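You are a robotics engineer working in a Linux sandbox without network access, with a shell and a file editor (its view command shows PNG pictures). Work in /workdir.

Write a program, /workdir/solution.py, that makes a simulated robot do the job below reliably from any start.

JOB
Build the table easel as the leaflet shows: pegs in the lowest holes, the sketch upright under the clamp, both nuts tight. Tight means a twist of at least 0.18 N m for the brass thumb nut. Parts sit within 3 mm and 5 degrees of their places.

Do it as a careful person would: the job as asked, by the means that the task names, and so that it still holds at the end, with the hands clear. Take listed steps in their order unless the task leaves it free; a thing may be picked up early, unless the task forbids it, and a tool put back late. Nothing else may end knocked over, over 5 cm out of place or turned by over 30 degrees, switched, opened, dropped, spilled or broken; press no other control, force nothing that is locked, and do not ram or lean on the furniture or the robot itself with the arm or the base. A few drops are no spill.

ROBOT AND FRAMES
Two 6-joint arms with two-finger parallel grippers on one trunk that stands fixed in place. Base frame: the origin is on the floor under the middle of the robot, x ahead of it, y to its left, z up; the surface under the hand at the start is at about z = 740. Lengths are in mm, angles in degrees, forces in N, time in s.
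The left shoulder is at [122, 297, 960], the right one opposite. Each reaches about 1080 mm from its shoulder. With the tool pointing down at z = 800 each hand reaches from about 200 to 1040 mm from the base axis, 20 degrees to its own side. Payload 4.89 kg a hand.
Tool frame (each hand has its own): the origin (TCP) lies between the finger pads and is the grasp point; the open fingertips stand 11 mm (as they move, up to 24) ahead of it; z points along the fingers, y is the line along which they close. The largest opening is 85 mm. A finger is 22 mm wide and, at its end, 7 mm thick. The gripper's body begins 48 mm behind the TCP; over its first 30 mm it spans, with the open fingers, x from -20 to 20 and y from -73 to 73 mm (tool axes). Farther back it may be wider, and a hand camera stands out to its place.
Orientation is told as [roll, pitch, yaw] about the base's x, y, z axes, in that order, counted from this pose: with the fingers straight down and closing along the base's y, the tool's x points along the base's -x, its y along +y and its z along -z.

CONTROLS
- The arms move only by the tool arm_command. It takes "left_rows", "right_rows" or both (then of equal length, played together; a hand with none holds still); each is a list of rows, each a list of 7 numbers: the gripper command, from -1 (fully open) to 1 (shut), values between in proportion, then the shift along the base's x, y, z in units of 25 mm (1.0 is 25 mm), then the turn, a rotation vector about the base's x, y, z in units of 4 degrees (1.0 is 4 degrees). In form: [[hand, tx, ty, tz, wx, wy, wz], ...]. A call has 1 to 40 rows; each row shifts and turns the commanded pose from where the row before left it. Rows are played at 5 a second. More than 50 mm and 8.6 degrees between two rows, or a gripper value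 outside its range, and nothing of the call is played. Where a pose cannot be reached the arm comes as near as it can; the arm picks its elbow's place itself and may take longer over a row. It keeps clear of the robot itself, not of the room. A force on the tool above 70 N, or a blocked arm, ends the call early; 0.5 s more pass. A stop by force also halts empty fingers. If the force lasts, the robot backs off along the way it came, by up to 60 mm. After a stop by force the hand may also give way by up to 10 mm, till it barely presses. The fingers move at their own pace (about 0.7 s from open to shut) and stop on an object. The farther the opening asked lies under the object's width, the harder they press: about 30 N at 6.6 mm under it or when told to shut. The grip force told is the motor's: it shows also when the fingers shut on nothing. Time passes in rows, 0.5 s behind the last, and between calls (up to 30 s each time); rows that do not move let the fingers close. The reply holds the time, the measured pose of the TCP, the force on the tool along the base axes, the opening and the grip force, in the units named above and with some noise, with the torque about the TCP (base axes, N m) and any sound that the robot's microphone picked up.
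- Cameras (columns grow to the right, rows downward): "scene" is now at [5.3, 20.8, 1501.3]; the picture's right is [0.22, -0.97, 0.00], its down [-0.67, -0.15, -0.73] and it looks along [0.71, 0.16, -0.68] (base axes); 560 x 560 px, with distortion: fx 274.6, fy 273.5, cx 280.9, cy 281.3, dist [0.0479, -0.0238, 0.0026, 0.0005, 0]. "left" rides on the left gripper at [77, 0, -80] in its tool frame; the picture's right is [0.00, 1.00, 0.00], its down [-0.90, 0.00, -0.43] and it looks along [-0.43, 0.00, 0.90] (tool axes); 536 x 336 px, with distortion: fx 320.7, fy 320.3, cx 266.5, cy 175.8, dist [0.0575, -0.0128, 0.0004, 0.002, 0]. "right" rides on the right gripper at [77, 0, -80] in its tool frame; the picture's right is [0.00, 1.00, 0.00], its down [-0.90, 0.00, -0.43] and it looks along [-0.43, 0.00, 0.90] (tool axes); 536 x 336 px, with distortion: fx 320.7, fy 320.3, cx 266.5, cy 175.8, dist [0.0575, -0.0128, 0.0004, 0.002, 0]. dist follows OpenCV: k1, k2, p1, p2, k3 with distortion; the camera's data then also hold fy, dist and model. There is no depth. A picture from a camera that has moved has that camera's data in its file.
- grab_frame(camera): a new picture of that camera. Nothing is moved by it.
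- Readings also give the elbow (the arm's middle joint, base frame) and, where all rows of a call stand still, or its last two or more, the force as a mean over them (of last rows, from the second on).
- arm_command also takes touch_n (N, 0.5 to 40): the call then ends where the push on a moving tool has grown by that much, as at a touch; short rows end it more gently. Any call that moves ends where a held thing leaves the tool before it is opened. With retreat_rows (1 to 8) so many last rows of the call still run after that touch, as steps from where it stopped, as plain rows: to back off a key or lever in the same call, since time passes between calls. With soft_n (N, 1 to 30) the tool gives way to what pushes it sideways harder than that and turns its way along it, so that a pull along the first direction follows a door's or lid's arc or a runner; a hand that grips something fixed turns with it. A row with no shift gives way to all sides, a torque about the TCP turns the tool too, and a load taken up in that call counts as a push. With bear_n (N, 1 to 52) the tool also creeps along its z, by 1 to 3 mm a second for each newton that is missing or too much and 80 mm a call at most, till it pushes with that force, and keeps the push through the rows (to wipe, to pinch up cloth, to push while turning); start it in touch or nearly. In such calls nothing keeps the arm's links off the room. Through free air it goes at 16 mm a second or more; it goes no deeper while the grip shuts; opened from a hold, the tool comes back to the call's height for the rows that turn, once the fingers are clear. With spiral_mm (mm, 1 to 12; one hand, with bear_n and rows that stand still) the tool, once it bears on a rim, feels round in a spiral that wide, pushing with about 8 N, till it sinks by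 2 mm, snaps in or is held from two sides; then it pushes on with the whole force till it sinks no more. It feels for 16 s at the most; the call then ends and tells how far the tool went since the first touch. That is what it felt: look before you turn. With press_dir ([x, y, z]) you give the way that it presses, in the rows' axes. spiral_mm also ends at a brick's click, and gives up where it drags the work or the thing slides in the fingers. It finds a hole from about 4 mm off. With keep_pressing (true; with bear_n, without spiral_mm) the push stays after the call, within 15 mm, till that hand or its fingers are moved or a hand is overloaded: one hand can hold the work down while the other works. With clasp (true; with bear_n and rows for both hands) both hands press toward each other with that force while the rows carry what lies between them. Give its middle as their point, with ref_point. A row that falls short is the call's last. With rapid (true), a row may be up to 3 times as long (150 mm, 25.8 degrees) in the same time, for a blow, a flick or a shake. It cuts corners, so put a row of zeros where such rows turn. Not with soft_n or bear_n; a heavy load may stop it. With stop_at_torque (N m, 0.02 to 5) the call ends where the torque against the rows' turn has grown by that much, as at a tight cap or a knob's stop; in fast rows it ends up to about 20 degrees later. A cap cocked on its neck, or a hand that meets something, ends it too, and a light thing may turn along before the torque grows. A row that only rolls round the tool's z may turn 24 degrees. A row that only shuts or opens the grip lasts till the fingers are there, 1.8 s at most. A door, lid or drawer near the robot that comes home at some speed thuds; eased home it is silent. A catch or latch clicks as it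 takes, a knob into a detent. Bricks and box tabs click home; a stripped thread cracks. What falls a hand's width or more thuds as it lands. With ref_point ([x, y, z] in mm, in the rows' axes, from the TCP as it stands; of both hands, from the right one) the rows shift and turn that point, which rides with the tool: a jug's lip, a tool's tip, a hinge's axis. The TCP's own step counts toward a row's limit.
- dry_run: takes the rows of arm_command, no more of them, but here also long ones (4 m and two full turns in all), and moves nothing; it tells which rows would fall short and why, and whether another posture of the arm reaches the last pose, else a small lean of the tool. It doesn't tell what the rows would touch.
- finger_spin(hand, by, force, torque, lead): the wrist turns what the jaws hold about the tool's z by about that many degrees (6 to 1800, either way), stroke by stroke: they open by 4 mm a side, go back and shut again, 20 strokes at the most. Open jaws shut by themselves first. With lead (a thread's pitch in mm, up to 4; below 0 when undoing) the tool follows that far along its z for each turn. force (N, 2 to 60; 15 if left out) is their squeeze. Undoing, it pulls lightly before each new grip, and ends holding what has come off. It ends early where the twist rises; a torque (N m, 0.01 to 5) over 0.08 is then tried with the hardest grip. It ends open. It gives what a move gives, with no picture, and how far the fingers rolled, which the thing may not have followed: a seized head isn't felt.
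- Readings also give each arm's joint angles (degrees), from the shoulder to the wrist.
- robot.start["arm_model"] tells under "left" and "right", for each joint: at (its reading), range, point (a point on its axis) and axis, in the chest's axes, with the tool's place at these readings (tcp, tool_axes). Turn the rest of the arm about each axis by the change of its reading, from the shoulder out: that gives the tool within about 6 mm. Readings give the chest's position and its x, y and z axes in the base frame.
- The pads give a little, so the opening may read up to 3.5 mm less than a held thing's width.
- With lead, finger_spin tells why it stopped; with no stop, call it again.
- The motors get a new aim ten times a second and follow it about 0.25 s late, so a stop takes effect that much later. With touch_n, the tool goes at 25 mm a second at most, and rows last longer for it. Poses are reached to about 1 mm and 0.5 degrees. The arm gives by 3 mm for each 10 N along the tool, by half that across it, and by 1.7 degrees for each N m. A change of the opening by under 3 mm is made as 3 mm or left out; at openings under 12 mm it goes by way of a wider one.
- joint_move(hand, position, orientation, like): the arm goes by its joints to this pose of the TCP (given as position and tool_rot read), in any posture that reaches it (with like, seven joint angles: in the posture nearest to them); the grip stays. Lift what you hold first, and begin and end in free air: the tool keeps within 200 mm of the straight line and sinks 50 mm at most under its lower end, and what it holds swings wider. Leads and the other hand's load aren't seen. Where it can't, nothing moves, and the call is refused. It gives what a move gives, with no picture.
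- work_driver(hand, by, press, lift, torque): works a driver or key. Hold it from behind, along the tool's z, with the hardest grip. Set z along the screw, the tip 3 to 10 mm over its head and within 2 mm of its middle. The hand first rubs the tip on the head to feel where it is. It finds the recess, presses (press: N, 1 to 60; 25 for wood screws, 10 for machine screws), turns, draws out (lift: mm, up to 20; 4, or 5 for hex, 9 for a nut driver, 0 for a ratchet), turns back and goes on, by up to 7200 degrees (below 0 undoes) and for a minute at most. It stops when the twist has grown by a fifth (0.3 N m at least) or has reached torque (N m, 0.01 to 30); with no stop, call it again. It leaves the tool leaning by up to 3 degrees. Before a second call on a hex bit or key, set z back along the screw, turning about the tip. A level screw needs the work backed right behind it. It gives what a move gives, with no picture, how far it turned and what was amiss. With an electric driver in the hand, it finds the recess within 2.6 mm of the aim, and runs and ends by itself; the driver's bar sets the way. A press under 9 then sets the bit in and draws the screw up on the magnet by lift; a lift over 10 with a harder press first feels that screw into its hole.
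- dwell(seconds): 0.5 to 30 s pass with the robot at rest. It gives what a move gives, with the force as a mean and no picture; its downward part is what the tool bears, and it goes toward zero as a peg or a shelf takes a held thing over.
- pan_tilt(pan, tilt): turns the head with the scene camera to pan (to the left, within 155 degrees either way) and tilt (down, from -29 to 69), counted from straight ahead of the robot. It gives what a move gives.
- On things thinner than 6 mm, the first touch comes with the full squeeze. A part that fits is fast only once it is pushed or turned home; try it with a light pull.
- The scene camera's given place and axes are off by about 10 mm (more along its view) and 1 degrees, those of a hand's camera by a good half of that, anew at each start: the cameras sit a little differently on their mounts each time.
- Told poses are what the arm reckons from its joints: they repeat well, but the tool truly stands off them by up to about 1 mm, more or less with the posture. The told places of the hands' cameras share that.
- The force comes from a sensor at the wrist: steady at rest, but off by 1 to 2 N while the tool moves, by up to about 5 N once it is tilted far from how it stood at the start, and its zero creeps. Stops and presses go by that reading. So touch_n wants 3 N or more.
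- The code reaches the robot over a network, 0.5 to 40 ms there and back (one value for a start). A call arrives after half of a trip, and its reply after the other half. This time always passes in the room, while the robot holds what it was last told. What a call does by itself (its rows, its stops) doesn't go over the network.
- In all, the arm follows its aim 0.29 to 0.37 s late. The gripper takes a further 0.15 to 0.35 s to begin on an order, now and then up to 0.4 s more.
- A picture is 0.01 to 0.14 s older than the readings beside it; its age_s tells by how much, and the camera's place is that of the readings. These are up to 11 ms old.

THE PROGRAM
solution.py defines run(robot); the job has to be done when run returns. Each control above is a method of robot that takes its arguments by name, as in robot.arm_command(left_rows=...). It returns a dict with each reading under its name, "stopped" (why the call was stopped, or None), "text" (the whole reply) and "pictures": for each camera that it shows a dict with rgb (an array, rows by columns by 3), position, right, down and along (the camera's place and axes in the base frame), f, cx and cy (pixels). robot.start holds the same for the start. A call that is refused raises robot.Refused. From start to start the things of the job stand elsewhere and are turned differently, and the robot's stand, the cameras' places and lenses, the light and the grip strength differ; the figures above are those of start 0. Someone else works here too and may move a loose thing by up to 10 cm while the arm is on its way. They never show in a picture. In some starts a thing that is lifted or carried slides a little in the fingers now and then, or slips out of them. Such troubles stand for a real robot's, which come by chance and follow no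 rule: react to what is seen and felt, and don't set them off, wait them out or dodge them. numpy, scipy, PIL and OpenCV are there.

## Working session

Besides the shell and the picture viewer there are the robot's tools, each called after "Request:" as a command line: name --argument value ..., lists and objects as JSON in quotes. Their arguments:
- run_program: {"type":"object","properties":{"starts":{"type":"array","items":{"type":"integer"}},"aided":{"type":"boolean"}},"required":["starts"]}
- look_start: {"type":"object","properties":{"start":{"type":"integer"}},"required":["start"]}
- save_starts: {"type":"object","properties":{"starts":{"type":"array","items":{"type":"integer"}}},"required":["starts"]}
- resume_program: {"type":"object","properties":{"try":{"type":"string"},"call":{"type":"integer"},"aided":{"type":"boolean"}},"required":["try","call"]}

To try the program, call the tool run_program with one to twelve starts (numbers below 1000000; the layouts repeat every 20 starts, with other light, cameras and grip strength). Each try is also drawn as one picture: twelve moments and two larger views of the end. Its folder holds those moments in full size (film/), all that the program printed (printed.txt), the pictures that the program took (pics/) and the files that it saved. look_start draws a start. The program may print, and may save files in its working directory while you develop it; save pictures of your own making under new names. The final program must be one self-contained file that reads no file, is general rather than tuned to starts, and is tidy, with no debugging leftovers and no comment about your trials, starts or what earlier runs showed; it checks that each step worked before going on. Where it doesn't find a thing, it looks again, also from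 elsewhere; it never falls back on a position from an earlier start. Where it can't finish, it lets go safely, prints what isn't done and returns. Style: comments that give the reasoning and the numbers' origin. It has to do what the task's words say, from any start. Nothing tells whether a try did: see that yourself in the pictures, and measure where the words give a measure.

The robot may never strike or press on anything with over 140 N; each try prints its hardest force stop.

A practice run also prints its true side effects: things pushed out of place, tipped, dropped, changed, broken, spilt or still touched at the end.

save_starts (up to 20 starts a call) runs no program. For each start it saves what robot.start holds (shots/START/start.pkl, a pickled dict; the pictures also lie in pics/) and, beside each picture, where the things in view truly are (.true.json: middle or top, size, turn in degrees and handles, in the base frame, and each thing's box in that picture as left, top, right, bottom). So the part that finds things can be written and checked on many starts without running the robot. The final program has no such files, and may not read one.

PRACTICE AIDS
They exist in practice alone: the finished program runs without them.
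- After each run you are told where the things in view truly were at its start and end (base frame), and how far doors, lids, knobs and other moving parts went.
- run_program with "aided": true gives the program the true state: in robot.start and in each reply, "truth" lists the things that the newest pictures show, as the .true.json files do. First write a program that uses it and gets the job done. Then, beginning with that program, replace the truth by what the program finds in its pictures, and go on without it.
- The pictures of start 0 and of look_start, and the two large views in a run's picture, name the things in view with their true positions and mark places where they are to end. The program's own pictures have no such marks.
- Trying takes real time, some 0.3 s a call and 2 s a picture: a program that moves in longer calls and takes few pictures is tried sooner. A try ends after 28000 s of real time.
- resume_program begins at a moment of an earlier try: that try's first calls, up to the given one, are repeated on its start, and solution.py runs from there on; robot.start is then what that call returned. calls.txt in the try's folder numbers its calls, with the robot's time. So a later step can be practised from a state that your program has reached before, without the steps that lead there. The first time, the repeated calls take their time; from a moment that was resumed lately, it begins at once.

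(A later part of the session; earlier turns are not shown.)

```bash
cd /workdir/dev; cat p6_room.py x_common.py x1.py x2.py build.py mont.py
```

```text
# ---------------------------------------------------------------------------
# What stands where, and ways for an arm between those things.
# ---------------------------------------------------------------------------
class Thing:
    def __init__(self, kind, pose, shape=None):
        self.kind, self.pose = kind, pose
        self.shape = shape or SHAPES[kind]
        self.held = None        # its pose in the tool frame while it is carried
        self.place = None       # its pose in the base's frame once it is built in

    def solids(self):
        return placed(self.shape, self.pose)

    def hull(self):
        """Points on its solids' edges, in its own frame, at most 15 mm apart."""
        points = []
        for pose, half in self.shape.solids:
            grid = [np.linspace(-h, h, 2 + int(h / 7.5)) for h in half]
            cloud = np.array(list(itertools.product(*grid)))
            points.append(apply(pose, cloud[(np.abs(cloud) > half - 1e-6).sum(1) >= 2]))
        return np.vstack(points)


class Obstacles:
    """Boxes and the table top, for measuring how near an arm comes to them."""

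    def __init__(self, solids, table):
        solids = solids or [(shift(), np.zeros(3))]
        self.back = np.array([inv(pose) for pose, _ in solids])
        self.half = np.array([half for _, half in solids])
        self.table = table

    def distance(self, balls):
        local = np.einsum("mij,nj->nmi", self.back[:, :3, :3], balls[:, :3]) + self.back[:, :3, 3]
        out = np.abs(local) - self.half
        signed = np.linalg.norm(np.maximum(out, 0), axis=2) + np.minimum(out.max(2), 0)
        return (signed.min(1) - balls[:, 3]).min()

    def height(self, balls):
        return (balls[:, 2] - balls[:, 3]).min() - self.table


class Room:
    def __init__(self, robot):
        self.arms = [Arm(robot, "left"), Arm(robot, "right")]
        self.table = 740.0      # as the task tells it, until the cameras have measured it
        self.things = []

    def other(self, arm):
        return self.arms[arm is self.arms[0]]

    def solids(self, but=()):
        return [s for t in self.things if t not in but and t.held is None for s in t.solids()]

    def obstacles(self, arm, but=(), beside=True):
        solids = self.solids(but)
        other = self.other(arm)
        posture = other.posture(other.pose)
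        if beside and posture:
            balls = other.balls(other.pose, other.width, posture[1])
            solids += [(shift(*b[:3]), np.full(3, b[3] + 10)) for b in balls if b[3] > 19]
        return Obstacles(solids, self.table)

    def room_along(self, arm, poses, obstacles, width=None, load=None, table=True, enough=-np.inf):
        """The least clearance along the poses; -inf where the arm cannot follow them.
        load: points that ride along, in the tool frame."""
        least, last = np.inf, None
        for T in poses:
            posture = arm.posture(T)
            if posture is None or arm.slack(posture[0]) < 3:
                return -np.inf
            if last is not None and np.abs(posture[0] - last).max() > 60:     # across a joint's stop
                return -np.inf
            last = posture[0]
            balls = arm.balls(T, max(arm.width, arm.opening) if width is None else width, posture[1])
            if load is not None:
                balls = np.vstack([balls, np.c_[apply(T, load), np.zeros(len(load))]])
            least = min(least, obstacles.distance(balls), obstacles.height(balls) if table else np.inf)
            if least < enough:
                break
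        return least

    def route(self, arm, goal, but=(), start=None):
        """Poses that lead to the goal clear of everything: straight if that is free, else
        lifted, else by way of the open air in front of the arm's shoulder."""
        start = arm.aim if start is None else start
        obstacles = self.obstacles(arm, but)
        load = None if arm.load is None else apply(arm.load.held, arm.load.hull())
        ends = [self.room_along(arm, [T], obstacles, load=load) for T in (start, goal)]
        if ends[1] < 0:
            return None

        def raised(T):
            return [moved(T, (0, 0, dz)) for dz in (0, 60, 130, 210, 300) if dz == 0 or T[2, 3] + dz < self.table + 520]

        hubs = [None]
        for x, y, z in ((520, 250, 400), (520, 0, 420), (480, 380, 250), (650, 250, 480), (400, 200, 300)):
            for T in (start, goal, DOWN):
                hubs.append(T.copy())
                hubs[-1][:3, 3] = x, arm.sign * y, self.table + z
        ways = [[T for T in (start, a, hub, b, goal) if T is not None]
                for a in raised(start) for b in raised(goal) for hub in hubs]
        ways.sort(key=lambda w: np.linalg.norm(np.diff([T[:3, 3] for T in w], axis=0), axis=1).sum() + 150 * len(w))
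        legs = {}

        def leg(A, B, margin):
            """25 mm is kept in the open; next to an end, nearly what the end itself has."""
            for T, room in zip((start, goal), ends):
                if np.allclose(A, T) or np.allclose(B, T):
                    margin = min(margin, room - 2)
            key = A.tobytes(), B.tobytes(), margin
            if key not in legs:
                legs[key] = [] if np.allclose(A, B) else None
                for spin in (0, 1, -1) if legs[key] is None else ():
                    poses = between(A, B, 20, 6, spin)
                    if self.room_along(arm, [A] + poses, obstacles, load=load, enough=margin) >= margin:
                        legs[key] = between(A, B, 40, 8, spin)
                        break
            return legs[key]

        for margin in (25, 10):
            for way in ways:
                poses = []
                for A, B in zip(way, way[1:]):
                    part = leg(A, B, margin)
                    if part is None:
                        break
                    poses += part + part[-1:]       # a row's rest keeps the corner from being cut
                else:
                    return poses or [goal]
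        return None

    def travel(self, arm, goal, but=()):
        poses = self.route(arm, goal, but)
        if poses is None:
            raise Trouble("no free way for the %s arm" % arm.side)
        stopped = arm.play(poses)
        if stopped:
            raise Trouble("the %s arm stopped on its way: %s" % (arm.side, stopped))
import pickle
np.set_printoptions(precision=2,suppress=True,linewidth=170)
def draw(v,items,s=2):
    im=cv2.resize(v.rgb[:,:,::-1],None,fx=s,fy=s,interpolation=cv2.INTER_CUBIC)
    for sh,T in items:
        t=Trace(v,sh,inv(v.pose)@T,[b for s2,T2 in items if T2 is not T for b in placed(s2,T2)]).search(2.5); m=t.match(np.zeros(len(t.uv)),1)[0]
        for p,mm in zip(t.uv,m): cv2.circle(im,tuple((((p+.5)*s-.5)*16).round().astype(int)),14,(0,255,0) if abs(mm)<.7 else (255,0,0) if abs(mm)<2 else (0,0,255),-1,cv2.LINE_AA,4)
    return im
def fit1(views,shape,pose,frame,sigma,screens=(),reaches=(8,4,2.5)):
    at=lambda x: frame@twist(x)@inv(frame)@pose
    x,cov,tr=adjust([(v,shape,screens,None) for v in views],lambda x:[inv(v.pose)@at(x) for v in views],sigma,reaches)
    m=np.concatenate([t.miss for t in tr]); print('   fit',x,'sd',np.sqrt(np.diag(cov)),'n',len(m),'ok %.2f'%(abs(m)<1).mean())
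    return at(x)
FLAT=[10,10,.7,1e-3,1e-3,5]
def show(a,t=''): print(t,'t',a.reply['time_s'],a.pose[:3,3],'F',a.force,'T',a.torque,'w',a.width,a.squeeze,a.reply['stopped'],[l for l in a.reply['text'].split('\n') if not l.startswith(('left_','right_','chest','head','time_s','left joints','right joints'))])
def snap(a,name,items=()):
    v=a.look(); cv2.imwrite(name+'.png',draw(v,items)); return v
def via(a,T,z=1050):
    A=a.aim.copy();A[2,3]=max(z,A[2,3]);B=T.copy();B[2,3]=max(z,B[2,3])
    a.play(between(a.aim,A,45)+between(A,B,45)+between(B,T,45))
def P(p,rpy): return shift(*p)@rz(rpy[2])@ry(rpy[1])@rx(rpy[0])@DOWN
def axes(z,x,p):
    T=shift(*p); z=unit(z);x=unit(x); T[:3,:3]=np.array([x,np.cross(z,x),z]).T; return T
FIXL=twist([0.35,2.58,-10.01,0.18,0.11,0.08])
def lookat(a,target,R,dist):
    T=R.copy(); T[:3,3]=0; C=T@CAMERA
    T[:3,3]=np.array(target)-C[:3,2]*dist-C[:3,3]; return T
def calib(a,base,screens,Ts):
    V=[]
    for T in Ts: via(a,T,0); V.append(a.look())
    at=lambda x: base@twist(np.r_[x[6:9],0,0,x[9]])
    x,cov,tr=adjust([(v,SHAPES['base'],screens,None) for v in V],lambda x:[inv(v.told@twist(x[:6]))@at(x) for v in V],[6,6,8,1,1,1,10,10,2,3],(20,14,8,4,2.5))
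    print('calib',x,np.sqrt(np.diag(cov)),[round((abs(t.miss)<1).mean(),2) for t in tr]); a.mount=twist(x[:6]); return at(x)
def creep(a,goal,H,hs,limit=22,sign=1):
    for h in hs:
        st=a.line(goal@shift(0,0,h)@inv(H),rest=2); f=goal[:3,:3].T@a.force
        print(h,untwist(inv(goal)@a.pose@H),f,a.torque,st or '',[l for l in a.reply['text'].split('\n') if not l.startswith(('left','right','chest','head','time_s'))] or '')
        if f[2]>limit or st: break
    return h
def room34(robot):
    W=Room(robot); W.arms[0].mount=FIXL
    def add(k,T,sh=None): t=Thing(k,T,sh); W.things.append(t); return t
    W.base=add('base',shift(649.93,87.17,740)@rz(-92.42))
    W.ups=[add('upright',W.base.pose@FEET@shift(s*SPAN)) for s in (1,-1)]
    W.pegs=[add('peg',shift(813,-24,740)),add('peg',shift(866,-50,740))]
    W.ledge=add('ledge',shift(590,346,740)@rz(-88.2)@shift(0,9,0))
    W.clamp=add('clamp',shift(675,341,746)@rz(-99.7)@shift(0,9,0))
    W.rail=add('rail',shift(761,340,740)@rz(-96.6))
    W.canvas=add('canvas',shift(666,-290,748)@rz(-109))
    W.block=add('block',shift(520,-293,740)@rz(-93.2))
    W.cup=add('cup',shift(472,29,740))
    W.washers=[add('washer',shift(500,-222,768)),add('washer',shift(497,-277,768))]
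    W.nuts=[add('nut',shift(489,-351,760)),add('nut',shift(545,-354,760))]
    add('leaflet',shift(916,231,873)@rz(-95)@rx(-32)@shift(0,0,-156),plain_shape((425,6,312)))
    return W
def grab(a,t): a.load=t; t.held=inv(a.pose)@t.pose
def drop(a): a.load.pose=a.pose@a.load.held; a.load.held=None; a.load=None
import copy
def calib2(W,a,specs,save=None):
    base=W.base.pose; scr=W.solids([W.base]); c=apply(base,(0,0,30)); V=[]
    for o,d,w in specs:
        a.opening=w
        try: W.travel(a,lookat(a,c,P((0,0,0),o),d)); V.append(a.look())
        except Trouble as e: print(o,e)
    if save: pickle.dump([{k:q for k,q in v.__dict__.items() if k!='tones'} for v in V],open(save,'wb'))
    n=len(V); at=lambda x: base@twist(np.r_[x[6:9],0,0,x[9]])
    M=a.mount
    for rnd in (0,1):
        U=[copy.copy(v) for v in V] if rnd else []
        for u in U: u.blind=np.zeros_like(u.blind)
        x,cov,tr=adjust([(v,SHAPES['base'],scr,None) for v in V]+[(u,pad_shape(u.width),(),None) for u in U],
            lambda x:[inv(v.tool@twist(x[10+6*i:16+6*i])@CAMERA@M@twist(x[:6]))@at(x) for i,v in enumerate(V)]+[inv(CAMERA@M@twist(x[:6]))]*len(U),
            [6,6,8,1,1,1,10,10,2,3]+[.5,.5,.5,.1,.1,.1]*n,(4,2.5,2.5) if rnd else (20,14,8,4,2.5))
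        M=M@twist(x[:6]); base=at(x)
        for v in V: v.pose=v.told@M; a.width,w=v.width,a.width; a.mask_fingers(v); a.width=w
        print('calib',untwist(M),untwist(base)[[0,1,2,5]],np.sqrt(np.diag(cov))[:6],np.array([(abs(t.miss)<1).mean() for t in tr]))
    a.mount=M; return base
def run(robot):
    L,R=Arm(robot,'left'),Arm(robot,'right'); L.mount=FIXL
    R.line(P((480,-450,1100),(0,0,0)),45)
    base=shift(649.93,87.17,740)@rz(-92.42); US=SHAPES['upright']
    a=np.radians(52); s,c=np.sin(a),np.cos(a)
    G=axes((0,c,-s),(0,-s,-c),(0,6.5-23.8*c-11*s,115))
    for k,(U,side) in enumerate([(shift(526,317,748)@rz(-2.75)@rx(-90)@shift(0,0,-128.5),1),(shift(452,242,748)@rz(11)@rx(-90)@shift(0,0,-128.5),-1)]):
        L.opening=45
        via(L,moved(U@G,(0,0,70)),1000)
        v=L.look(); U=fit1([v],US,U,shift(*apply(U,(0,0,120))),FLAT); cv2.imwrite(f'a{k}_pre.png',draw(v,[(US,U)]))
        L.line(moved(U@G,(0,0,12))); L.line(U@G,touch_n=5); show(L,'down')
        L.jaws(0); show(L,'shut'); H=inv(L.pose)@U
        L.line(moved(L.aim,(0,0,60)),rest=3); show(L,'lifted')
        v=L.look(); H=inv(L.pose)@fit1([v],US,L.pose@H,L.pose,[2,.5,2,.5,3,.5]); cv2.imwrite(f'a{k}_lift.png',draw(v,[(US,L.pose@H)]))
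        goal=base@FEET@shift(side*SPAN)
        via(L,goal@shift(0,0,42)@inv(H),1080); L.line(L.aim,rest=2); show(L,'above')
        v=L.look(); H=inv(L.pose)@fit1([v],US,L.pose@H,L.pose,[2,.5,2,.5,3,.5])
        base=fit1([v],SHAPES['base'],base,base,FLAT,placed(US,L.pose@H)); cv2.imwrite(f'a{k}_above.png',draw(v,[(US,L.pose@H),(SHAPES['base'],base)]))
        goal=base@FEET@shift(side*SPAN)
        for h in (34,30,27,24,20,15,10,6,3,0,-2,-4,-6,-8,-10):
            st=L.line(goal@shift(0,0,h)@inv(H),rest=2); f=goal[:3,:3].T@L.force
            print(h,untwist(inv(goal)@L.pose@H),f,L.torque,st,L.reply['text'].split('\n')[-1][:60] if 'head' not in L.reply['text'].split('\n')[-1] else '')
            if f[2]>22 or st: break
        show(L,'in')
        snap(L,f'a{k}_in',[(US,L.pose@H),(SHAPES['base'],base)])
        L.line(goal@shift(0,0,h+5)@inv(H),rest=2); show(L,'relaxed')
        L.jaws(50); L.line(L.aim@shift(0,0,-60))
        v=L.look(); U=fit1([v],US,goal,goal,[1,1,5,2,2,2]); cv2.imwrite(f'a{k}_out.png',draw(v,[(US,U),(SHAPES['base'],base)]))
    via(L,P((480,450,1100),(0,0,0)),1100)
def run(robot):
    W=room34(robot); L,R=W.arms
    US=SHAPES['upright']; PS=SHAPES['peg']
    base=calib2(W,R,[((0,0,0),400,85),((0,-25,70),330,60),((0,-30,0),280,85),((0,-10,-45),360,60),((0,10,-90),400,85)],'calR.pkl')
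    ups=[base@FEET@shift(s*SPAN) for s in (1,-1)]
    G=shift(0,0,48)@DOWN
    for k,peg in enumerate(W.pegs[:1]):
        R.opening=36
        obs=W.obstacles(R,[peg])
        sc={y:W.room_along(R,[peg.pose@rz(y)@G@shift(0,0,-d) for d in (50,25,0)],obs,36,table=False) for y in range(0,360,20)}
        print({y:round(v) for y,v in sc.items() if v>-1e9}); yaw=max(sc,key=sc.get)
        Pg=peg.pose@rz(yaw); Pg[2,3]=base[2,3]
        W.travel(R,Pg@G@shift(0,0,-50))
        v=R.look(); Pg=fit1([v],PS,Pg,Pg,[5,5,.3,1e-3,1e-3,1e-3]); cv2.imwrite(f'b{k}_pre.png',draw(v,[(PS,Pg)]))
        R.line(Pg@G); R.jaws(0); show(R,'shut'); peg.pose=Pg; grab(R,peg); H=peg.held; print(untwist(inv(H)@inv(G)))
        R.line(moved(R.aim,(0,0,60)))
        v=R.look(); H=inv(R.pose)@fit1([v],PS,R.pose@H,R.pose@shift(0,0,12),[2,1,2,.5,3,.5]); cv2.imwrite(f'b{k}_lift.png',draw(v,[(PS,R.pose@H)]))
        U=ups[k]; goal=U@shift(0,8,LOW_HOLE)@rx(90)
        obs=W.obstacles(R,[peg])
        sc={y:W.room_along(R,[goal@rz(y)@shift(0,0,d)@inv(H) for d in (60,25,0)],obs,14) for y in range(0,360,20)}
        print({y:round(v) for y,v in sc.items() if v>-1e9}); roll=90 if R.posture(goal@rz(90)@inv(H)) else 270
        goal=goal@rz(roll)
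        W.travel(R,goal@shift(0,0,50)@inv(H)); R.line(goal@shift(0,0,26)@inv(H))
        v=R.look(); U=fit1([v],US,U,U,[1,1,2,1,1,1],placed(PS,R.pose@H)+placed(SHAPES['base'],base))
        H=inv(R.pose)@fit1([v],PS,R.pose@H,R.pose@shift(0,0,12),[2,1,2,.5,3,.5])
        cv2.imwrite(f'b{k}_front.png',draw(v,[(PS,R.pose@H),(US,U),(SHAPES['base'],base)]))
        goal=U@shift(0,8,LOW_HOLE)@rx(90)@rz(roll)
        h=creep(R,goal,H,(20,18,16,14,12,10,8,6,4),20)
        snap(R,f'b{k}_in',[(PS,R.pose@H),(US,U),(SHAPES['base'],base)])
        print(R.reply['text'])
import sys,glob
parts=sorted(glob.glob('/workdir/dev/p[0-9]*_*.py'))
src=''.join(open(p).read() for p in parts)
for extra in sys.argv[1:]: src+='\n\n'+open('/workdir/dev/'+extra).read()
open('/workdir/solution.py','w').write(src)
print(len(src.splitlines()),'lines')
import sys,cv2,numpy as np
def mont(files,out,cols=3,scale=1.0,flip=True,crop=None,gain=1.0):
    ims=[]
    for f in files:
        im=cv2.imread(f) if isinstance(f,str) else f
        if flip: im=im[::-1,::-1]
        if crop: im=im[crop[1]:crop[3],crop[0]:crop[2]]
        im=cv2.resize(np.ascontiguousarray(im),None,fx=scale,fy=scale,interpolation=cv2.INTER_CUBIC if scale>=1 else cv2.INTER_AREA)
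        im=np.clip(im*gain,0,255).astype(np.uint8)
        if isinstance(f,str): cv2.putText(im,f.split('/')[-1][:-4],(4,14),0,.5,(0,255,255),1)
        ims.append(im)
    H=max(i.shape[0] for i in ims);W=max(i.shape[1] for i in ims)
    ims=[cv2.copyMakeBorder(i,0,H-i.shape[0],0,W-i.shape[1],0) for i in ims]
    while len(ims)%cols: ims.append(np.zeros_like(ims[0]))
    cv2.imwrite(out,np.vstack([np.hstack(ims[i:i+cols]) for i in range(0,len(ims),cols)]))
```

```bash
cd /workdir; ls; ls runs; ls runs/*9_start34 runs/004_start34 | head -120; ls start0 shots/0 shots/0/pics; nproc; free -g
```

```text
dev
m0.png
m1.png
m2.png
pics
runs
shots
solution.py
start0
002_start14
003_start14
004_start34
005_start34
006_start34
007_start34
008_start34
009_start34
runs/004_start34:
base_front.pkl
base_front.png
base_s1.pkl
base_s1.png
base_s2.pkl
base_s2.png
base_side.pkl
base_side.png
base_top.pkl
base_top.png
blk_obl.pkl
blk_obl.png
blk_obl2.pkl
blk_obl2.png
blk_top.pkl
blk_top.png
calls.txt
can_front.pkl
can_front.png
can_side.pkl
can_side.png
can_top.pkl
can_top.png
clamp_top.pkl
clamp_top.png
cup.pkl
cup.png
film
film.png
leaf_all.pkl
leaf_all.png
ledge_side.pkl
ledge_side.png
ledge_top.pkl
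ledge_top.png
pan_10.pkl
pan_10.png
pan_11.pkl
pan_11.png
pan_12.pkl
pan_12.png
pan_2.pkl
pan_2.png
pan_3.pkl
pan_3.png
pan_4.pkl
pan_4.png
pan_5.pkl
pan_5.png
pan_6.pkl
pan_6.png
pan_7.pkl
pan_7.png
pan_8.pkl
pan_8.png
pan_9.pkl
pan_9.png
peg.pkl
peg.png
pics
printed.txt
rail_top.pkl
rail_top.png
solution.py
up_obl.pkl
up_obl.png
up_top.pkl
up_top.png
up_top_a.pkl
up_top_a.png
up_top_b.pkl
up_top_b.png

runs/009_start34:
b0_lift.png
b0_pre.png
calR.pkl
calls.txt
film
film.png
pics
printed.txt
solution.py
shots/0:
pics
start.pkl

shots/0/pics:
000_left.json
000_left.png
000_left.true.json
000_right.json
000_right.png
000_right.true.json
000_scene.json
000_scene.png
000_scene.true.json

start0:
pics
2
               total        used        free      shared  buff/cache   available
Mem:               3           0           3           0           0           3
Swap:              0           0           0
```

View /workdir/start0/pics/000_scene.png

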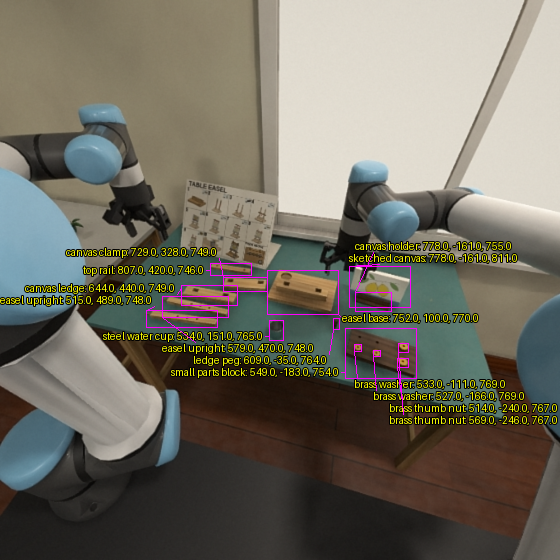

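```bash
cd /workdir; cat runs/009_start34/printed.txt | tail -40; cat runs/008_start34/printed.txt | cut -c1-220 | tail -70; python3 -c "
import sys; sys.path.insert(0,'dev')
from mont import mont
mont(['runs/004_start34/leaf_all.png'],'m0.png',1,2.2)
"
```

```text
calib [-2.58  1.53  4.97 -0.64 -0.12 -0.08] [650.36  86.68 741.85 -92.32] [1.21 0.91 0.95 0.08 0.2  0.22] [0.96 0.93 0.97 0.96 0.92]
calib [-2.99  0.84  5.   -0.72 -0.1   0.08] [650.21  86.48 741.75 -92.45] [0.2  0.14 0.11 0.07 0.08 0.08] [0.98 0.97 0.99 0.97 0.95 0.77 0.76 0.9  0.91 0.66]
{0: 22, 20: 25, 40: 20, 60: 19, 80: 19, 100: 21, 120: 13, 140: 13, 160: 17, 180: 22, 220: -1, 240: 18, 260: 19, 280: 21, 300: 13, 320: 13, 340: 11}
   fit [-0.4  -1.04 -0.04  0.   -0.    0.  ] sd [0.31 0.11 0.3  0.   0.   0.  ] n 74 ok 0.84
shut t 113.9 [811.4 -25.9 788.6] F [0.1 0.  0.9] T [0.01 0.03 0.01] w 14.0 38.9 None []
[-1.67 -0.28 -1.11 -0.1  -0.1   0.4 ]
   fit [ 0.68 -0.25  0.74  0.01 -2.63  0.  ] sd [1.08 0.25 1.12 0.41 0.92 0.5 ] n 33 ok 0.76
{0: -10, 20: -7, 40: -3, 60: -1, 80: -20, 100: -20, 120: -4, 140: -7, 160: -9, 180: -11, 200: -15, 220: -18, 240: -21, 260: -22, 300: -20, 320: -18, 340: -14}
Traceback (most recent call last):
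  File "solution.py", line 876, in run
    W.travel(R,goal@shift(0,0,50)@inv(H)); R.line(goal@shift(0,0,26)@inv(H))
    ~~~~~~~~^^^^^^^^^^^^^^^^^^^^^^^^^^^^^
  File "solution.py", line 769, in travel
    raise Trouble("no free way for the %s arm" % arm.side)
<run_path>.Trouble: no free way for the right arm
(0, 25, 0) no free way for the right arm
calib [ 0.26  2.35  4.12 -0.47 -0.49  0.43 -2.78  0.05  3.5  -0.61] [0.35 0.59 0.33 0.07 0.05 0.09 0.06 0.06 0.37 0.1 ] [0.94 0.82 0.93 0.93 0.93 0.9 ]
{20: -50, 40: -30, 60: -37, 80: -26, 120: -8, 140: -31, 160: -14, 180: 3, 200: 1}
   fit [-2.95 -1.54  0.02  0.   -0.   -0.  ] sd [0.12 0.25 0.3  0.   0.   0.  ] n 64 ok 0.91
shut t 117.7 [815.1 -30.2 785.1] F [ 0.3  0.9 -0.5] T [-0.01  0.1  -0.04] w 13.7 38.6 None []
   fit [-1.03  0.02 -0.96  0.    0.45  0.  ] sd [1.24 0.34 1.34 0.5  2.92 0.5 ] n 12 ok 0.50
   fit [-0.15  0.03  0.15 -0.04 -0.2  -0.01] sd [0.78 1.   0.38 0.99 0.63 1.  ] n 24 ok 0.54
22 [ 1.66  0.72 22.98 -0.1  -0.02  0.18] [ 1.38 -2.04  1.19] [ 0.17 -0.28  0.08]  
18 [ 1.04  0.35 18.78 -0.1  -0.02  0.18] [ 1.19 -0.78  1.53] [ 0.13 -0.18  0.08]  
16 [ 1.24  0.58 16.88 -0.1  -0.02  0.18] [ 2.65 -1.16  0.77] [ 0.3  -0.17  0.2 ]  
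14 [ 1.14  0.91 15.01 -0.1  -0.02  0.18] [ 2.04 -1.33  0.57] [ 0.24 -0.16  0.16]  
12 [ 1.82  0.71 12.7  -0.1  -0.02  0.18] [ 2.18 -1.45  1.25] [ 0.25 -0.24  0.15]  
10 [ 1.48  0.77 11.94 -0.2  -0.02  0.19] [ 2.97 -1.19  4.92] [ 0.29 -0.17  0.18]  
8 [ 0.88  1.77 10.19 -0.1  -0.02  0.18] [2.74 0.06 6.47] [ 0.23 -0.28  0.14]  
6 [ 1.29  2.04  9.19 -0.1   0.15  0.13] [1.98 0.15 7.14] [ 0.27 -0.29  0.19]  
4 [ 0.83  2.38  6.61 -0.    0.05  0.11] [ 1.93 -0.03  8.13] [ 0.14 -0.45  0.07]  
2 [ 1.19  1.87  3.88 -0.1   0.05  0.11] [ 1.37 -1.04  6.96] [ 0.16 -0.4   0.1 ]  
0 [ 0.99  2.49  2.07 -0.1   0.05  0.11] [ 1.72 -0.88  6.06] [ 0.15 -0.31  0.08]  
-2 [ 1.25  2.52 -0.5  -0.    0.05  0.11] [2.11 0.57 5.89] [ 0.22 -0.17  0.13]  
-4 [ 1.15  2.46 -2.44 -0.    0.05  0.11] [2.32 0.15 6.  ] [ 0.23 -0.23  0.15]  
-6 [ 1.22  3.16 -4.15  0.   -0.02  0.18] [ 1.92 -0.46  6.02] [ 0.19 -0.25  0.13]  
   fit [ 1.12  0.16 -0.   -0.01  0.1   0.02] sd [0.88 2.79 2.   1.   0.97 1.  ] n 6 ok 0.33
-3 [ 1.37  1.75 -3.47 -0.1  -0.02  0.18] [ 1.86 -1.3   0.99] [ 0.21 -0.19  0.15]  
0 [ 1.34  1.19 -0.31 -0.1  -0.02  0.18] [ 1.32 -2.25  0.04] [ 0.17 -0.19  0.11]  
{40: -34, 60: -49, 80: -18, 120: -41, 140: -32, 160: -8, 180: 48, 200: 61}
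   fit [-3.23  0.14  0.02  0.   -0.   -0.  ] sd [0.12 0.24 0.3  0.   0.   0.  ] n 64 ok 0.95
shut t 160.1 [871.9 -56.7 785.8] F [0.7 1.7 1.1] T [-0.15  0.08  0.04] w 13.7 38.8 None []
   fit [-0.72 -0.01 -0.22 -0.    0.08 -0.  ] sd [1.21 0.44 1.37 0.5  2.93 0.5 ] n 11 ok 0.36
   fit [ 0.19 -0.02  0.64 -0.    0.22  0.03] sd [0.79 1.   0.54 1.   0.69 1.  ] n 16 ok 0.38
22 [ 1.15  1.35 21.91 -0.18  0.1   0.33] [ 1.96 -1.53  0.64] [ 0.23 -0.18  0.14]  
18 [ 0.85  1.12 18.02 -0.18  0.1   0.33] [ 1.57 -1.17  0.93] [ 0.17 -0.19  0.1 ]  
16 [ 0.63  1.6  15.88 -0.18  0.1   0.33] [ 2.07 -1.46  0.85] [ 0.23 -0.2   0.15]  
14 [ 0.32  0.88 13.64 -0.18  0.1   0.33] [ 1.82 -1.03  0.13] [ 0.21 -0.09  0.13]  
12 [ 1.53  1.3  11.82 -0.18  0.1   0.33] [ 1.16 -1.46  0.8 ] [ 0.12 -0.2   0.06]  
10 [ 1.51  1.51  9.51 -0.18  0.1   0.33] [ 1.47 -1.39  1.  ] [ 0.16 -0.2   0.07]  
8 [ 1.23  2.05  8.84 -0.28  0.03  0.4 ] [ 2.27 -1.15  4.86] [ 0.18 -0.18  0.07]  
6 [ 0.5   2.53  7.71 -0.18  0.1   0.33] [ 2.85 -0.06  6.75] [ 0.21 -0.3   0.11]  
4 [ 0.79  2.98  5.74 -0.18  0.1   0.33] [2.31 0.37 6.04] [ 0.25 -0.22  0.17]  
2 [ 0.47  2.51  3.24 -0.18  0.1   0.33] [1.02 0.12 6.27] [ 0.19 -0.23  0.14]  
0 [ 0.86  2.66  1.21 -0.18  0.1   0.33] [1.8  0.29 5.85] [ 0.25 -0.2   0.18]  
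-2 [ 0.4   2.97  0.07 -0.18  0.1   0.33] [ 1.71 -0.12  5.89] [ 0.29 -0.24  0.22]  
-4 [ 0.76  2.73 -2.64 -0.18  0.1   0.33] [ 1.71 -0.02  5.9 ] [ 0.23 -0.22  0.16]  
-6 [ 0.94  3.41 -4.76 -0.18  0.1   0.33] [1.61 0.06 6.02] [ 0.22 -0.22  0.16]  
   fit [-2.05  0.09 -0.01 -0.04 -0.6  -0.03] sd [0.67 2.89 2.   1.   0.5  1.  ] n 10 ok 0.50
-3 [ 0.92  2.19 -3.55 -0.18  0.1   0.33] [ 2.28 -0.74  1.37] [ 0.27 -0.19  0.17]  
0 [ 1.27  1.88 -0.68 -0.18  0.1   0.33] [ 1.81 -1.39 -0.14] [ 0.22 -0.1   0.12]  
```

View /workdir/m0.png

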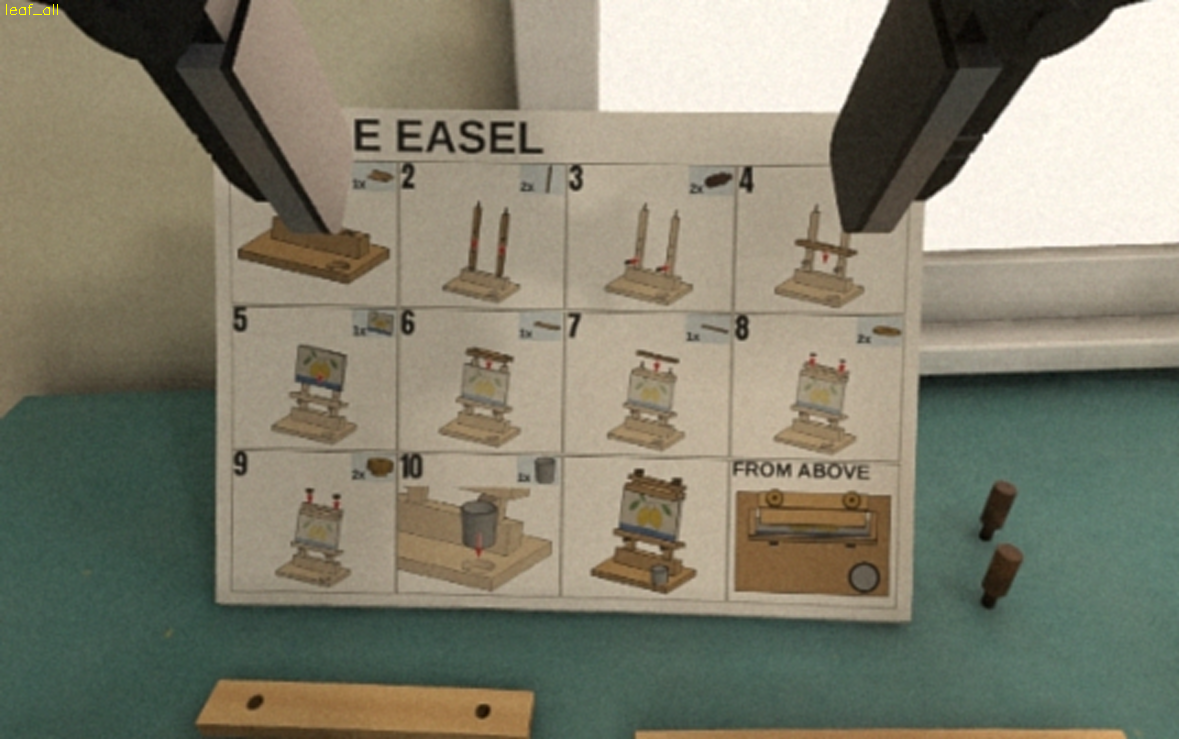

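```bash
cd /workdir/dev; cat >> x_common.py <<'EOF'
FIXR=twist([-2.99,0.84,5.0,-0.72,-0.1,0.08])
EOF
cat > x3.py <<'EOF'
def run(robot):
    W=room34(robot); L,R=W.arms; R.mount=FIXR
    US=SHAPES['upright']; PS=SHAPES['peg']
    base=shift(650.21,86.48,741.75)@rz(-92.45)
    ups=[base@FEET@shift(s*SPAN) for s in (-1,1)]
    G=shift(0,0,42)@DOWN@ry(-22)@shift(0,0,-8)
    print('pin dir in tool',-inv(G)[:3,2])
    W.travel(L,lookat(L,apply(ups[0],(0,-20,LOW_HOLE)),P((0,0,0),(0,-15,-100)),190))
    for k,peg in enumerate(W.pegs[:1]):
        R.opening=36
        obs=W.obstacles(R,[peg])
        sc={y:W.room_along(R,[peg.pose@rz(y)@G@shift(0,0,-d) for d in (50,25,0)],obs,36,table=False) for y in range(0,360,20)}
        print({y:round(v) for y,v in sc.items() if v>-1e9}); yaw=max(sc,key=sc.get)
        Pg=peg.pose@rz(yaw); Pg[2,3]=base[2,3]
        W.travel(R,Pg@G@shift(0,0,-50))
        v=R.look(); Pg=fit1([v],PS,Pg,Pg,[5,5,.3,1e-3,1e-3,1e-3]); cv2.imwrite(f'b{k}_pre.png',draw(v,[(PS,Pg)]))
        R.line(Pg@G); R.jaws(0); show(R,'shut'); peg.pose=Pg; grab(R,peg); H=peg.held; print(untwist(inv(H)@inv(G)))
        R.line(moved(R.aim,(0,0,60)))
        v=R.look(); H=inv(R.pose)@fit1([v],PS,R.pose@H,R.pose@shift(0,0,12),[2,1,2,.5,3,.5]); cv2.imwrite(f'b{k}_lift.png',draw(v,[(PS,R.pose@H)]))
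        U=ups[k]; goal=U@shift(0,8,LOW_HOLE)@rx(90)
        obs=W.obstacles(R,[peg])
        sc={y:W.room_along(R,[goal@rz(y)@shift(0,0,d)@inv(H) for d in (60,25,0)],obs,14) for y in range(0,360,30)}
        print({y:round(v) for y,v in sc.items() if v>-1e9}); roll=max((90,270),key=lambda r:-(goal@rz(r)@inv(H))[2,2])
        goal=goal@rz(roll)
        W.travel(R,goal@shift(0,0,50)@inv(H)); R.line(goal@shift(0,0,26)@inv(H))
        v=R.look(); U=fit1([v],US,U,U,[1,1,2,1,1,1],placed(PS,R.pose@H)+placed(SHAPES['base'],base))
        H=inv(R.pose)@fit1([v],PS,R.pose@H,R.pose@shift(0,0,12),[2,1,2,.5,3,.5])
        cv2.imwrite(f'b{k}_front.png',draw(v,[(PS,R.pose@H),(US,U),(SHAPES['base'],base)]))
        snap(L,f'b{k}_side0')
        goal=U@shift(0,8,LOW_HOLE)@rx(90)@rz(roll)
        print('goal',untwist(goal).tolist(),'H',untwist(H).tolist())
        h=creep(R,goal,H,(20,18,17,16,15,14,13,12,11,10,8,6,4,2,0,-2),4.5)
        snap(R,f'b{k}_in',[(PS,R.pose@H),(US,U),(SHAPES['base'],base)])
        snap(L,f'b{k}_side1')
        print(R.reply['text'])
EOF
python3 build.py x_common.py x3.py
```

```text
889 lines
```

Request:
resume_program --try "006_start34" --call 62

```text
start 34: the program ran to its end; ended at 124 s after 24 calls; force stops 0; side effects: ez upright0 is still touched; ez peg0 is still touched; picture: runs/010_start34/film.png
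truly, at the start (base frame, mm): easel base middle [650.0, 87.0, 770.0], turned -92.0 degrees; canvas ledge middle [590.0, 346.0, 749.0], turned -88.0 degrees; sketched canvas middle [666.0, -290.0, 811.0], turned -109.0 degrees; canvas clamp middle [675.0, 341.0, 749.0], turned -100.0 degrees; top rail middle [761.0, 340.0, 746.0], turned -96.0 degrees; steel water cup middle [472.0, 29.0, 765.0], turned -60.0 degrees; easel upright middle [452.0, 242.0, 748.0], turned 11.0 degrees; ledge peg middle [813.0, -24.0, 764.0], turned -92.0 degrees; brass washer middle [500.0, -222.0, 769.0], turned -93.0 degrees; easel upright middle [526.0, 317.0, 748.0], turned -3.0 degrees; ledge peg middle [866.0, -50.0, 764.0], turned 180.0 degrees; brass washer middle [497.0, -277.0, 769.0], turned -93.0 degrees; brass thumb nut middle [489.0, -351.0, 767.0], turned -93.0 degrees; brass thumb nut middle [545.0, -354.0, 767.0], turned -93.0 degrees; small parts block middle [520.0, -293.0, 754.0], turned -93.0 degrees; canvas holder middle [666.0, -290.0, 755.0], turned -109.0 degrees
truly, at the end (base frame, mm): easel base middle [650.0, 87.0, 770.0], turned -92.0 degrees; canvas ledge middle [590.0, 346.0, 749.0], turned -88.0 degrees; sketched canvas middle [666.0, -290.0, 811.0], turned -109.0 degrees; canvas clamp middle [675.0, 341.0, 749.0], turned -100.0 degrees; top rail middle [761.0, 340.0, 746.0], turned -96.0 degrees; steel water cup middle [472.0, 29.0, 765.0], turned -60.0 degrees; easel upright middle [699.0, 144.0, 888.0], turned -92.0 degrees; ledge peg middle [663.0, 146.0, 832.0], turned 81.0 degrees; brass washer middle [500.0, -222.0, 769.0], turned -93.0 degrees; easel upright middle [695.0, 25.0, 888.0], turned -92.0 degrees; ledge peg middle [866.0,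 -50.0, 764.0], turned 180.0 degrees; brass thumb nut middle [489.0, -351.0, 767.0], turned -93.0 degrees; easel leaflet middle [916.0, 231.0, 873.0], turned -95.0 degrees; canvas holder middle [666.0, -290.0, 755.0], turned -109.0 degrees
] n 78 ok 0.90
shut t 98.7 [810.2 -28.5 791.2] F [-0.5 -0.2  0.7] T [ 0.06  0.01 -0.03] w 13.7 38.9 None []
[-0.45 -1.19  0.09 -0.37 -0.    0.05]
   fit [ 0.72 -1.03  0.27  0.09 -2.92 -0.04] sd [0.89 0.25 0.92 0.44 1.28 0.49] n 39 ok 0.77
{60: -81, 90: -92, 120: -84, 150: -56, 180: -44, 210: -15, 240: 9, 270: 0, 330: 9}
   fit [ 0.06  0.17 -0.48 -0.66  0.63  0.06] sd [0.3  0.68 0.49 0.52 0.16 0.97] n 79 ok 1.00
   fit [ 0.2   0.08 -0.18 -0.   -0.25  0.  ] sd [0.89 0.27 0.94 0.45 1.19 0.49] n 39 ok 0.87
goal [695.9396039002792, 143.78062231464278, 827.625338010991, -113.4345492259876, 1.7316248033220707, 136.7374120618289] H [14.308898244959892, 0.17520218524819597, 48.07911200787231, 0.12900659751208504, -161.16054692434088, 0.3747444520667068]
20 [ 0.94  0.34 20.2  -0.17  0.3   0.18] [3.24 2.59 0.6 ] [ 0.19 -0.42  0.26]  
18 [ 1.32  0.25 17.89 -0.17  0.3   0.18] [2.62 1.82 1.57] [ 0.13 -0.38  0.18]  
17 [ 1.25  0.01 17.   -0.17  0.3   0.18] [2.66 1.7  1.26] [ 0.12 -0.38  0.15]  
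16 [ 1.17  0.07 15.99 -0.17  0.3   0.18] [2.91 2.1  0.99] [ 0.15 -0.39  0.21]  
15 [ 0.72 -0.27 15.16 -0.17  0.4   0.18] [2.38 2.91 1.46] [ 0.17 -0.43  0.26]  
14 [ 0.69 -0.09 14.93 -0.07  0.5   0.16] [0.44 3.76 3.62] [ 0.18 -0.46  0.27]  
13 [ 0.56  0.06 13.87 -0.07  0.3   0.16] [0.74 2.89 4.11] [ 0.16 -0.52  0.23]  
12 [ 0.75 -0.17 12.74 -0.17  0.2   0.18] [0.89 3.1  4.38] [ 0.17 -0.49  0.25]  
11 [ 0.54 -0.22 11.66 -0.17  0.2   0.18] [0.9  2.78 3.88] [ 0.16 -0.48  0.25]  
10 [ 0.49 -0.15 10.85 -0.17  0.2   0.18] [0.83 2.58 4.01] [ 0.15 -0.44  0.24]  
8 [ 0.41 -0.03  9.34 -0.07  0.2   0.21] [0.91 3.07 6.11] [ 0.15 -0.44  0.22]  
time_s: 124.4
left_position: [673.0, 173.5, 920.5]
left_tool_rot: [0.1, -15.1, -100.1]
left_contact_force: [1.6, 0.5, -1.1]
left_mean force: [1.62, 0.42, -1.06]
left_ft_torque: [-0.04, 0.07, 0.0]
left_width: 85.0
left_gripper_force: 1.1
left_joint angles: [4.6, 26.6, 0.0, 91.4, 116.6, 75.0, -95.7]
left_elbow: [248.9, 397.9, 1340.1]
right_position: [637.8, 146.1, 840.0]
right_tool_rot: [-0.9, 60.7, 177.1]
right_contact_force: [-6.3, -2.8, 0.2]
right_mean force: [-6.4, -2.81, 0.42]
right_ft_torque: [0.15, -0.44, 0.22]
right_width: 13.7
right_gripper_force: 38.9
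right_joint angles: [46.0, 57.5, 0.0, 83.9, 191.5, 130.3, -151.1]
right_elbow: [304.1, -157.0, 1187.9]
right joints allow a turn about the tool's z of: [320.0, -20.0]
chest position: [0.0, 0.2, 959.9]
chest axes: [[1.0, 0.0, 0.0001], [0.0, 1.0, 0.0], [-0.0001, 0.0, 1.0]]
head pan, tilt: [0.6, 49.5]
```

```bash
cd /workdir; python3 -c "
import sys; sys.path.insert(0,'dev')
from mont import mont
d='runs/010_start34/'
mont([d+n+'.png' for n in ('b0_front','b0_in','b0_side0','b0_side1')],'m0.png',2,0.8)
"
```

```text
(no output)
```

View /workdir/m0.png

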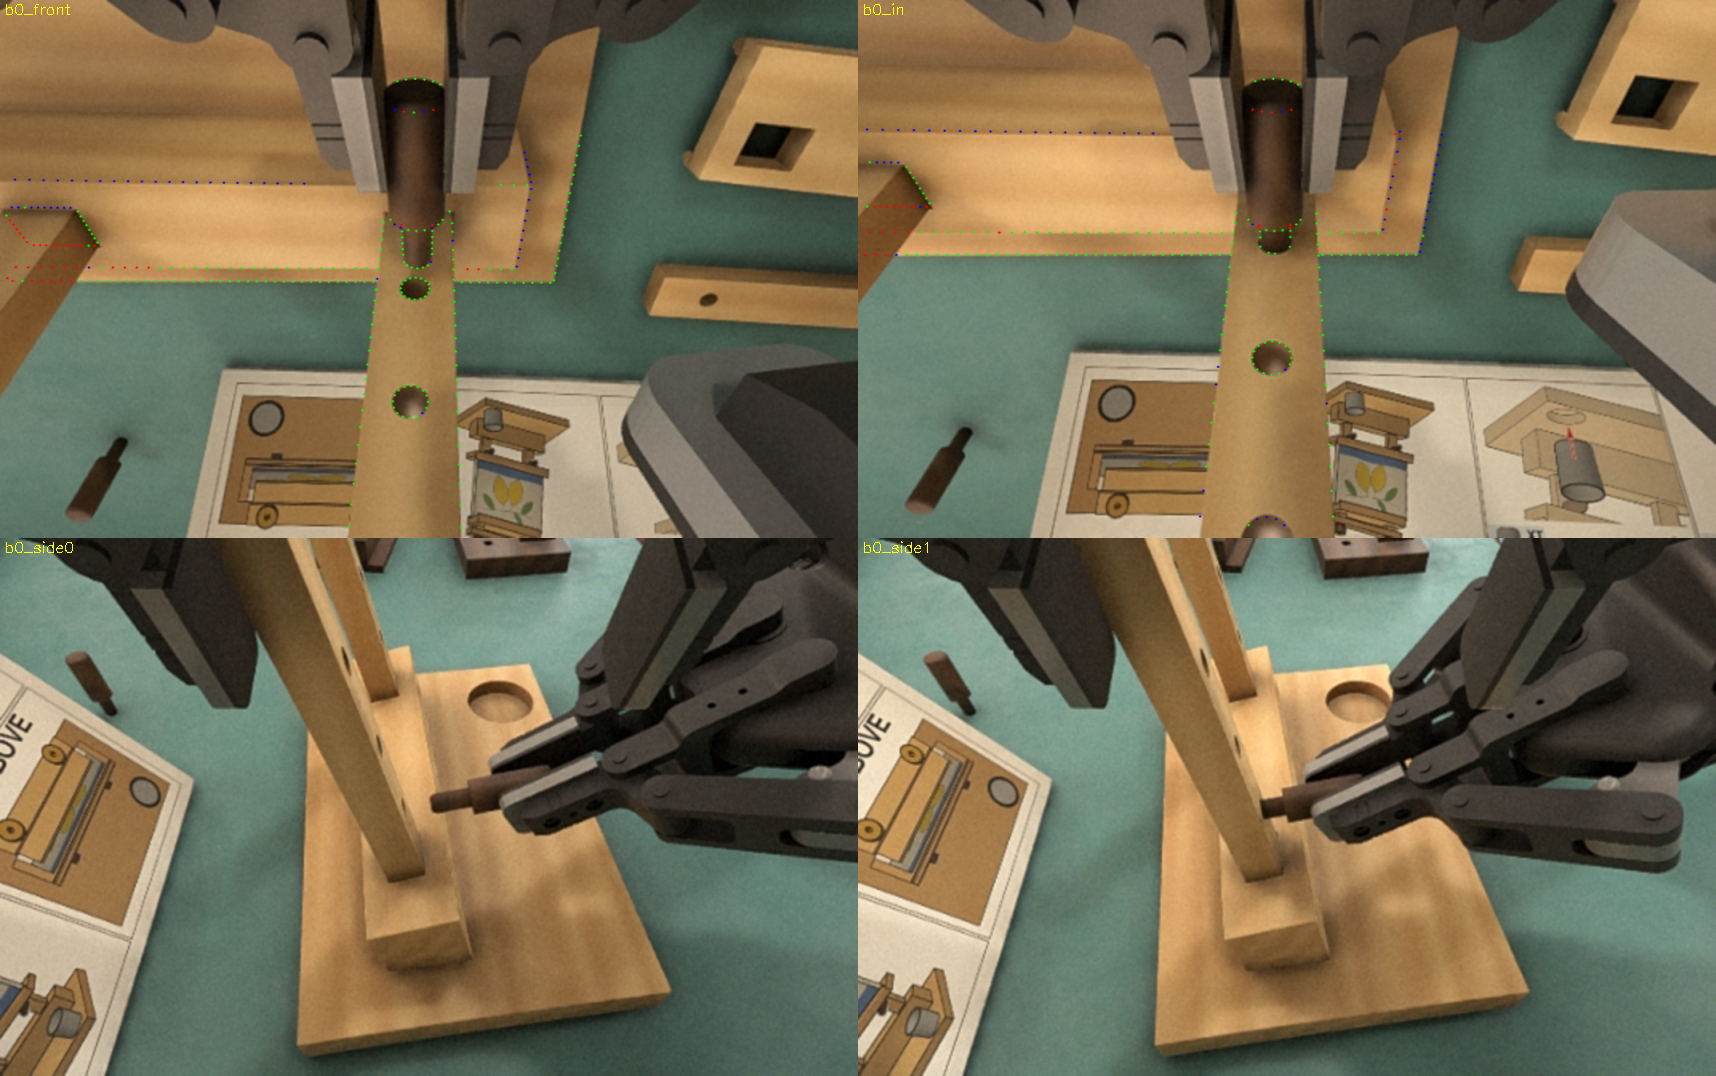

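```bash
cd /workdir; tail -5 runs/010_start34/calls.txt | cut -c1-200; cd dev; cat > x4.py <<'EOF'
def run(robot):
    W=room34(robot); L,R=W.arms; R.mount=FIXR; R.opening=0
    goal=twist([695.9396039002792, 143.78062231464278, 827.625338010991, -113.4345492259876, 1.7316248033220707, 136.7374120618289])
    H=twist([14.308898244959892, 0.17520218524819597, 48.07911200787231, 0.12900659751208504, -161.16054692434088, 0.3747444520667068])
    for h in (8,6,4,2,0,-2,-4):
        creep(R,goal,H,(h,),40)
        v=L.look(); b=fit1([v],SHAPES['base'],W.base.pose,W.base.pose,[5,5,2,1,1,3],W.solids([W.base]))
        cv2.imwrite(f's{h}.png',draw(v,[]))
    creep(R,goal,H,(-2,0,2,4,6),40)
    v=L.look(); b=fit1([v],SHAPES['base'],W.base.pose,W.base.pose,[5,5,2,1,1,3],W.solids([W.base]))
    cv2.imwrite(f'back.png',draw(v,[]))
EOF
python3 build.py x_common.py x4.py
```

```text
82 122.0 s arm_command
83 123.2 s arm_command
84 124.4 s arm_command
85 124.4 s grab_frame
86 124.5 s grab_frame
865 lines
```

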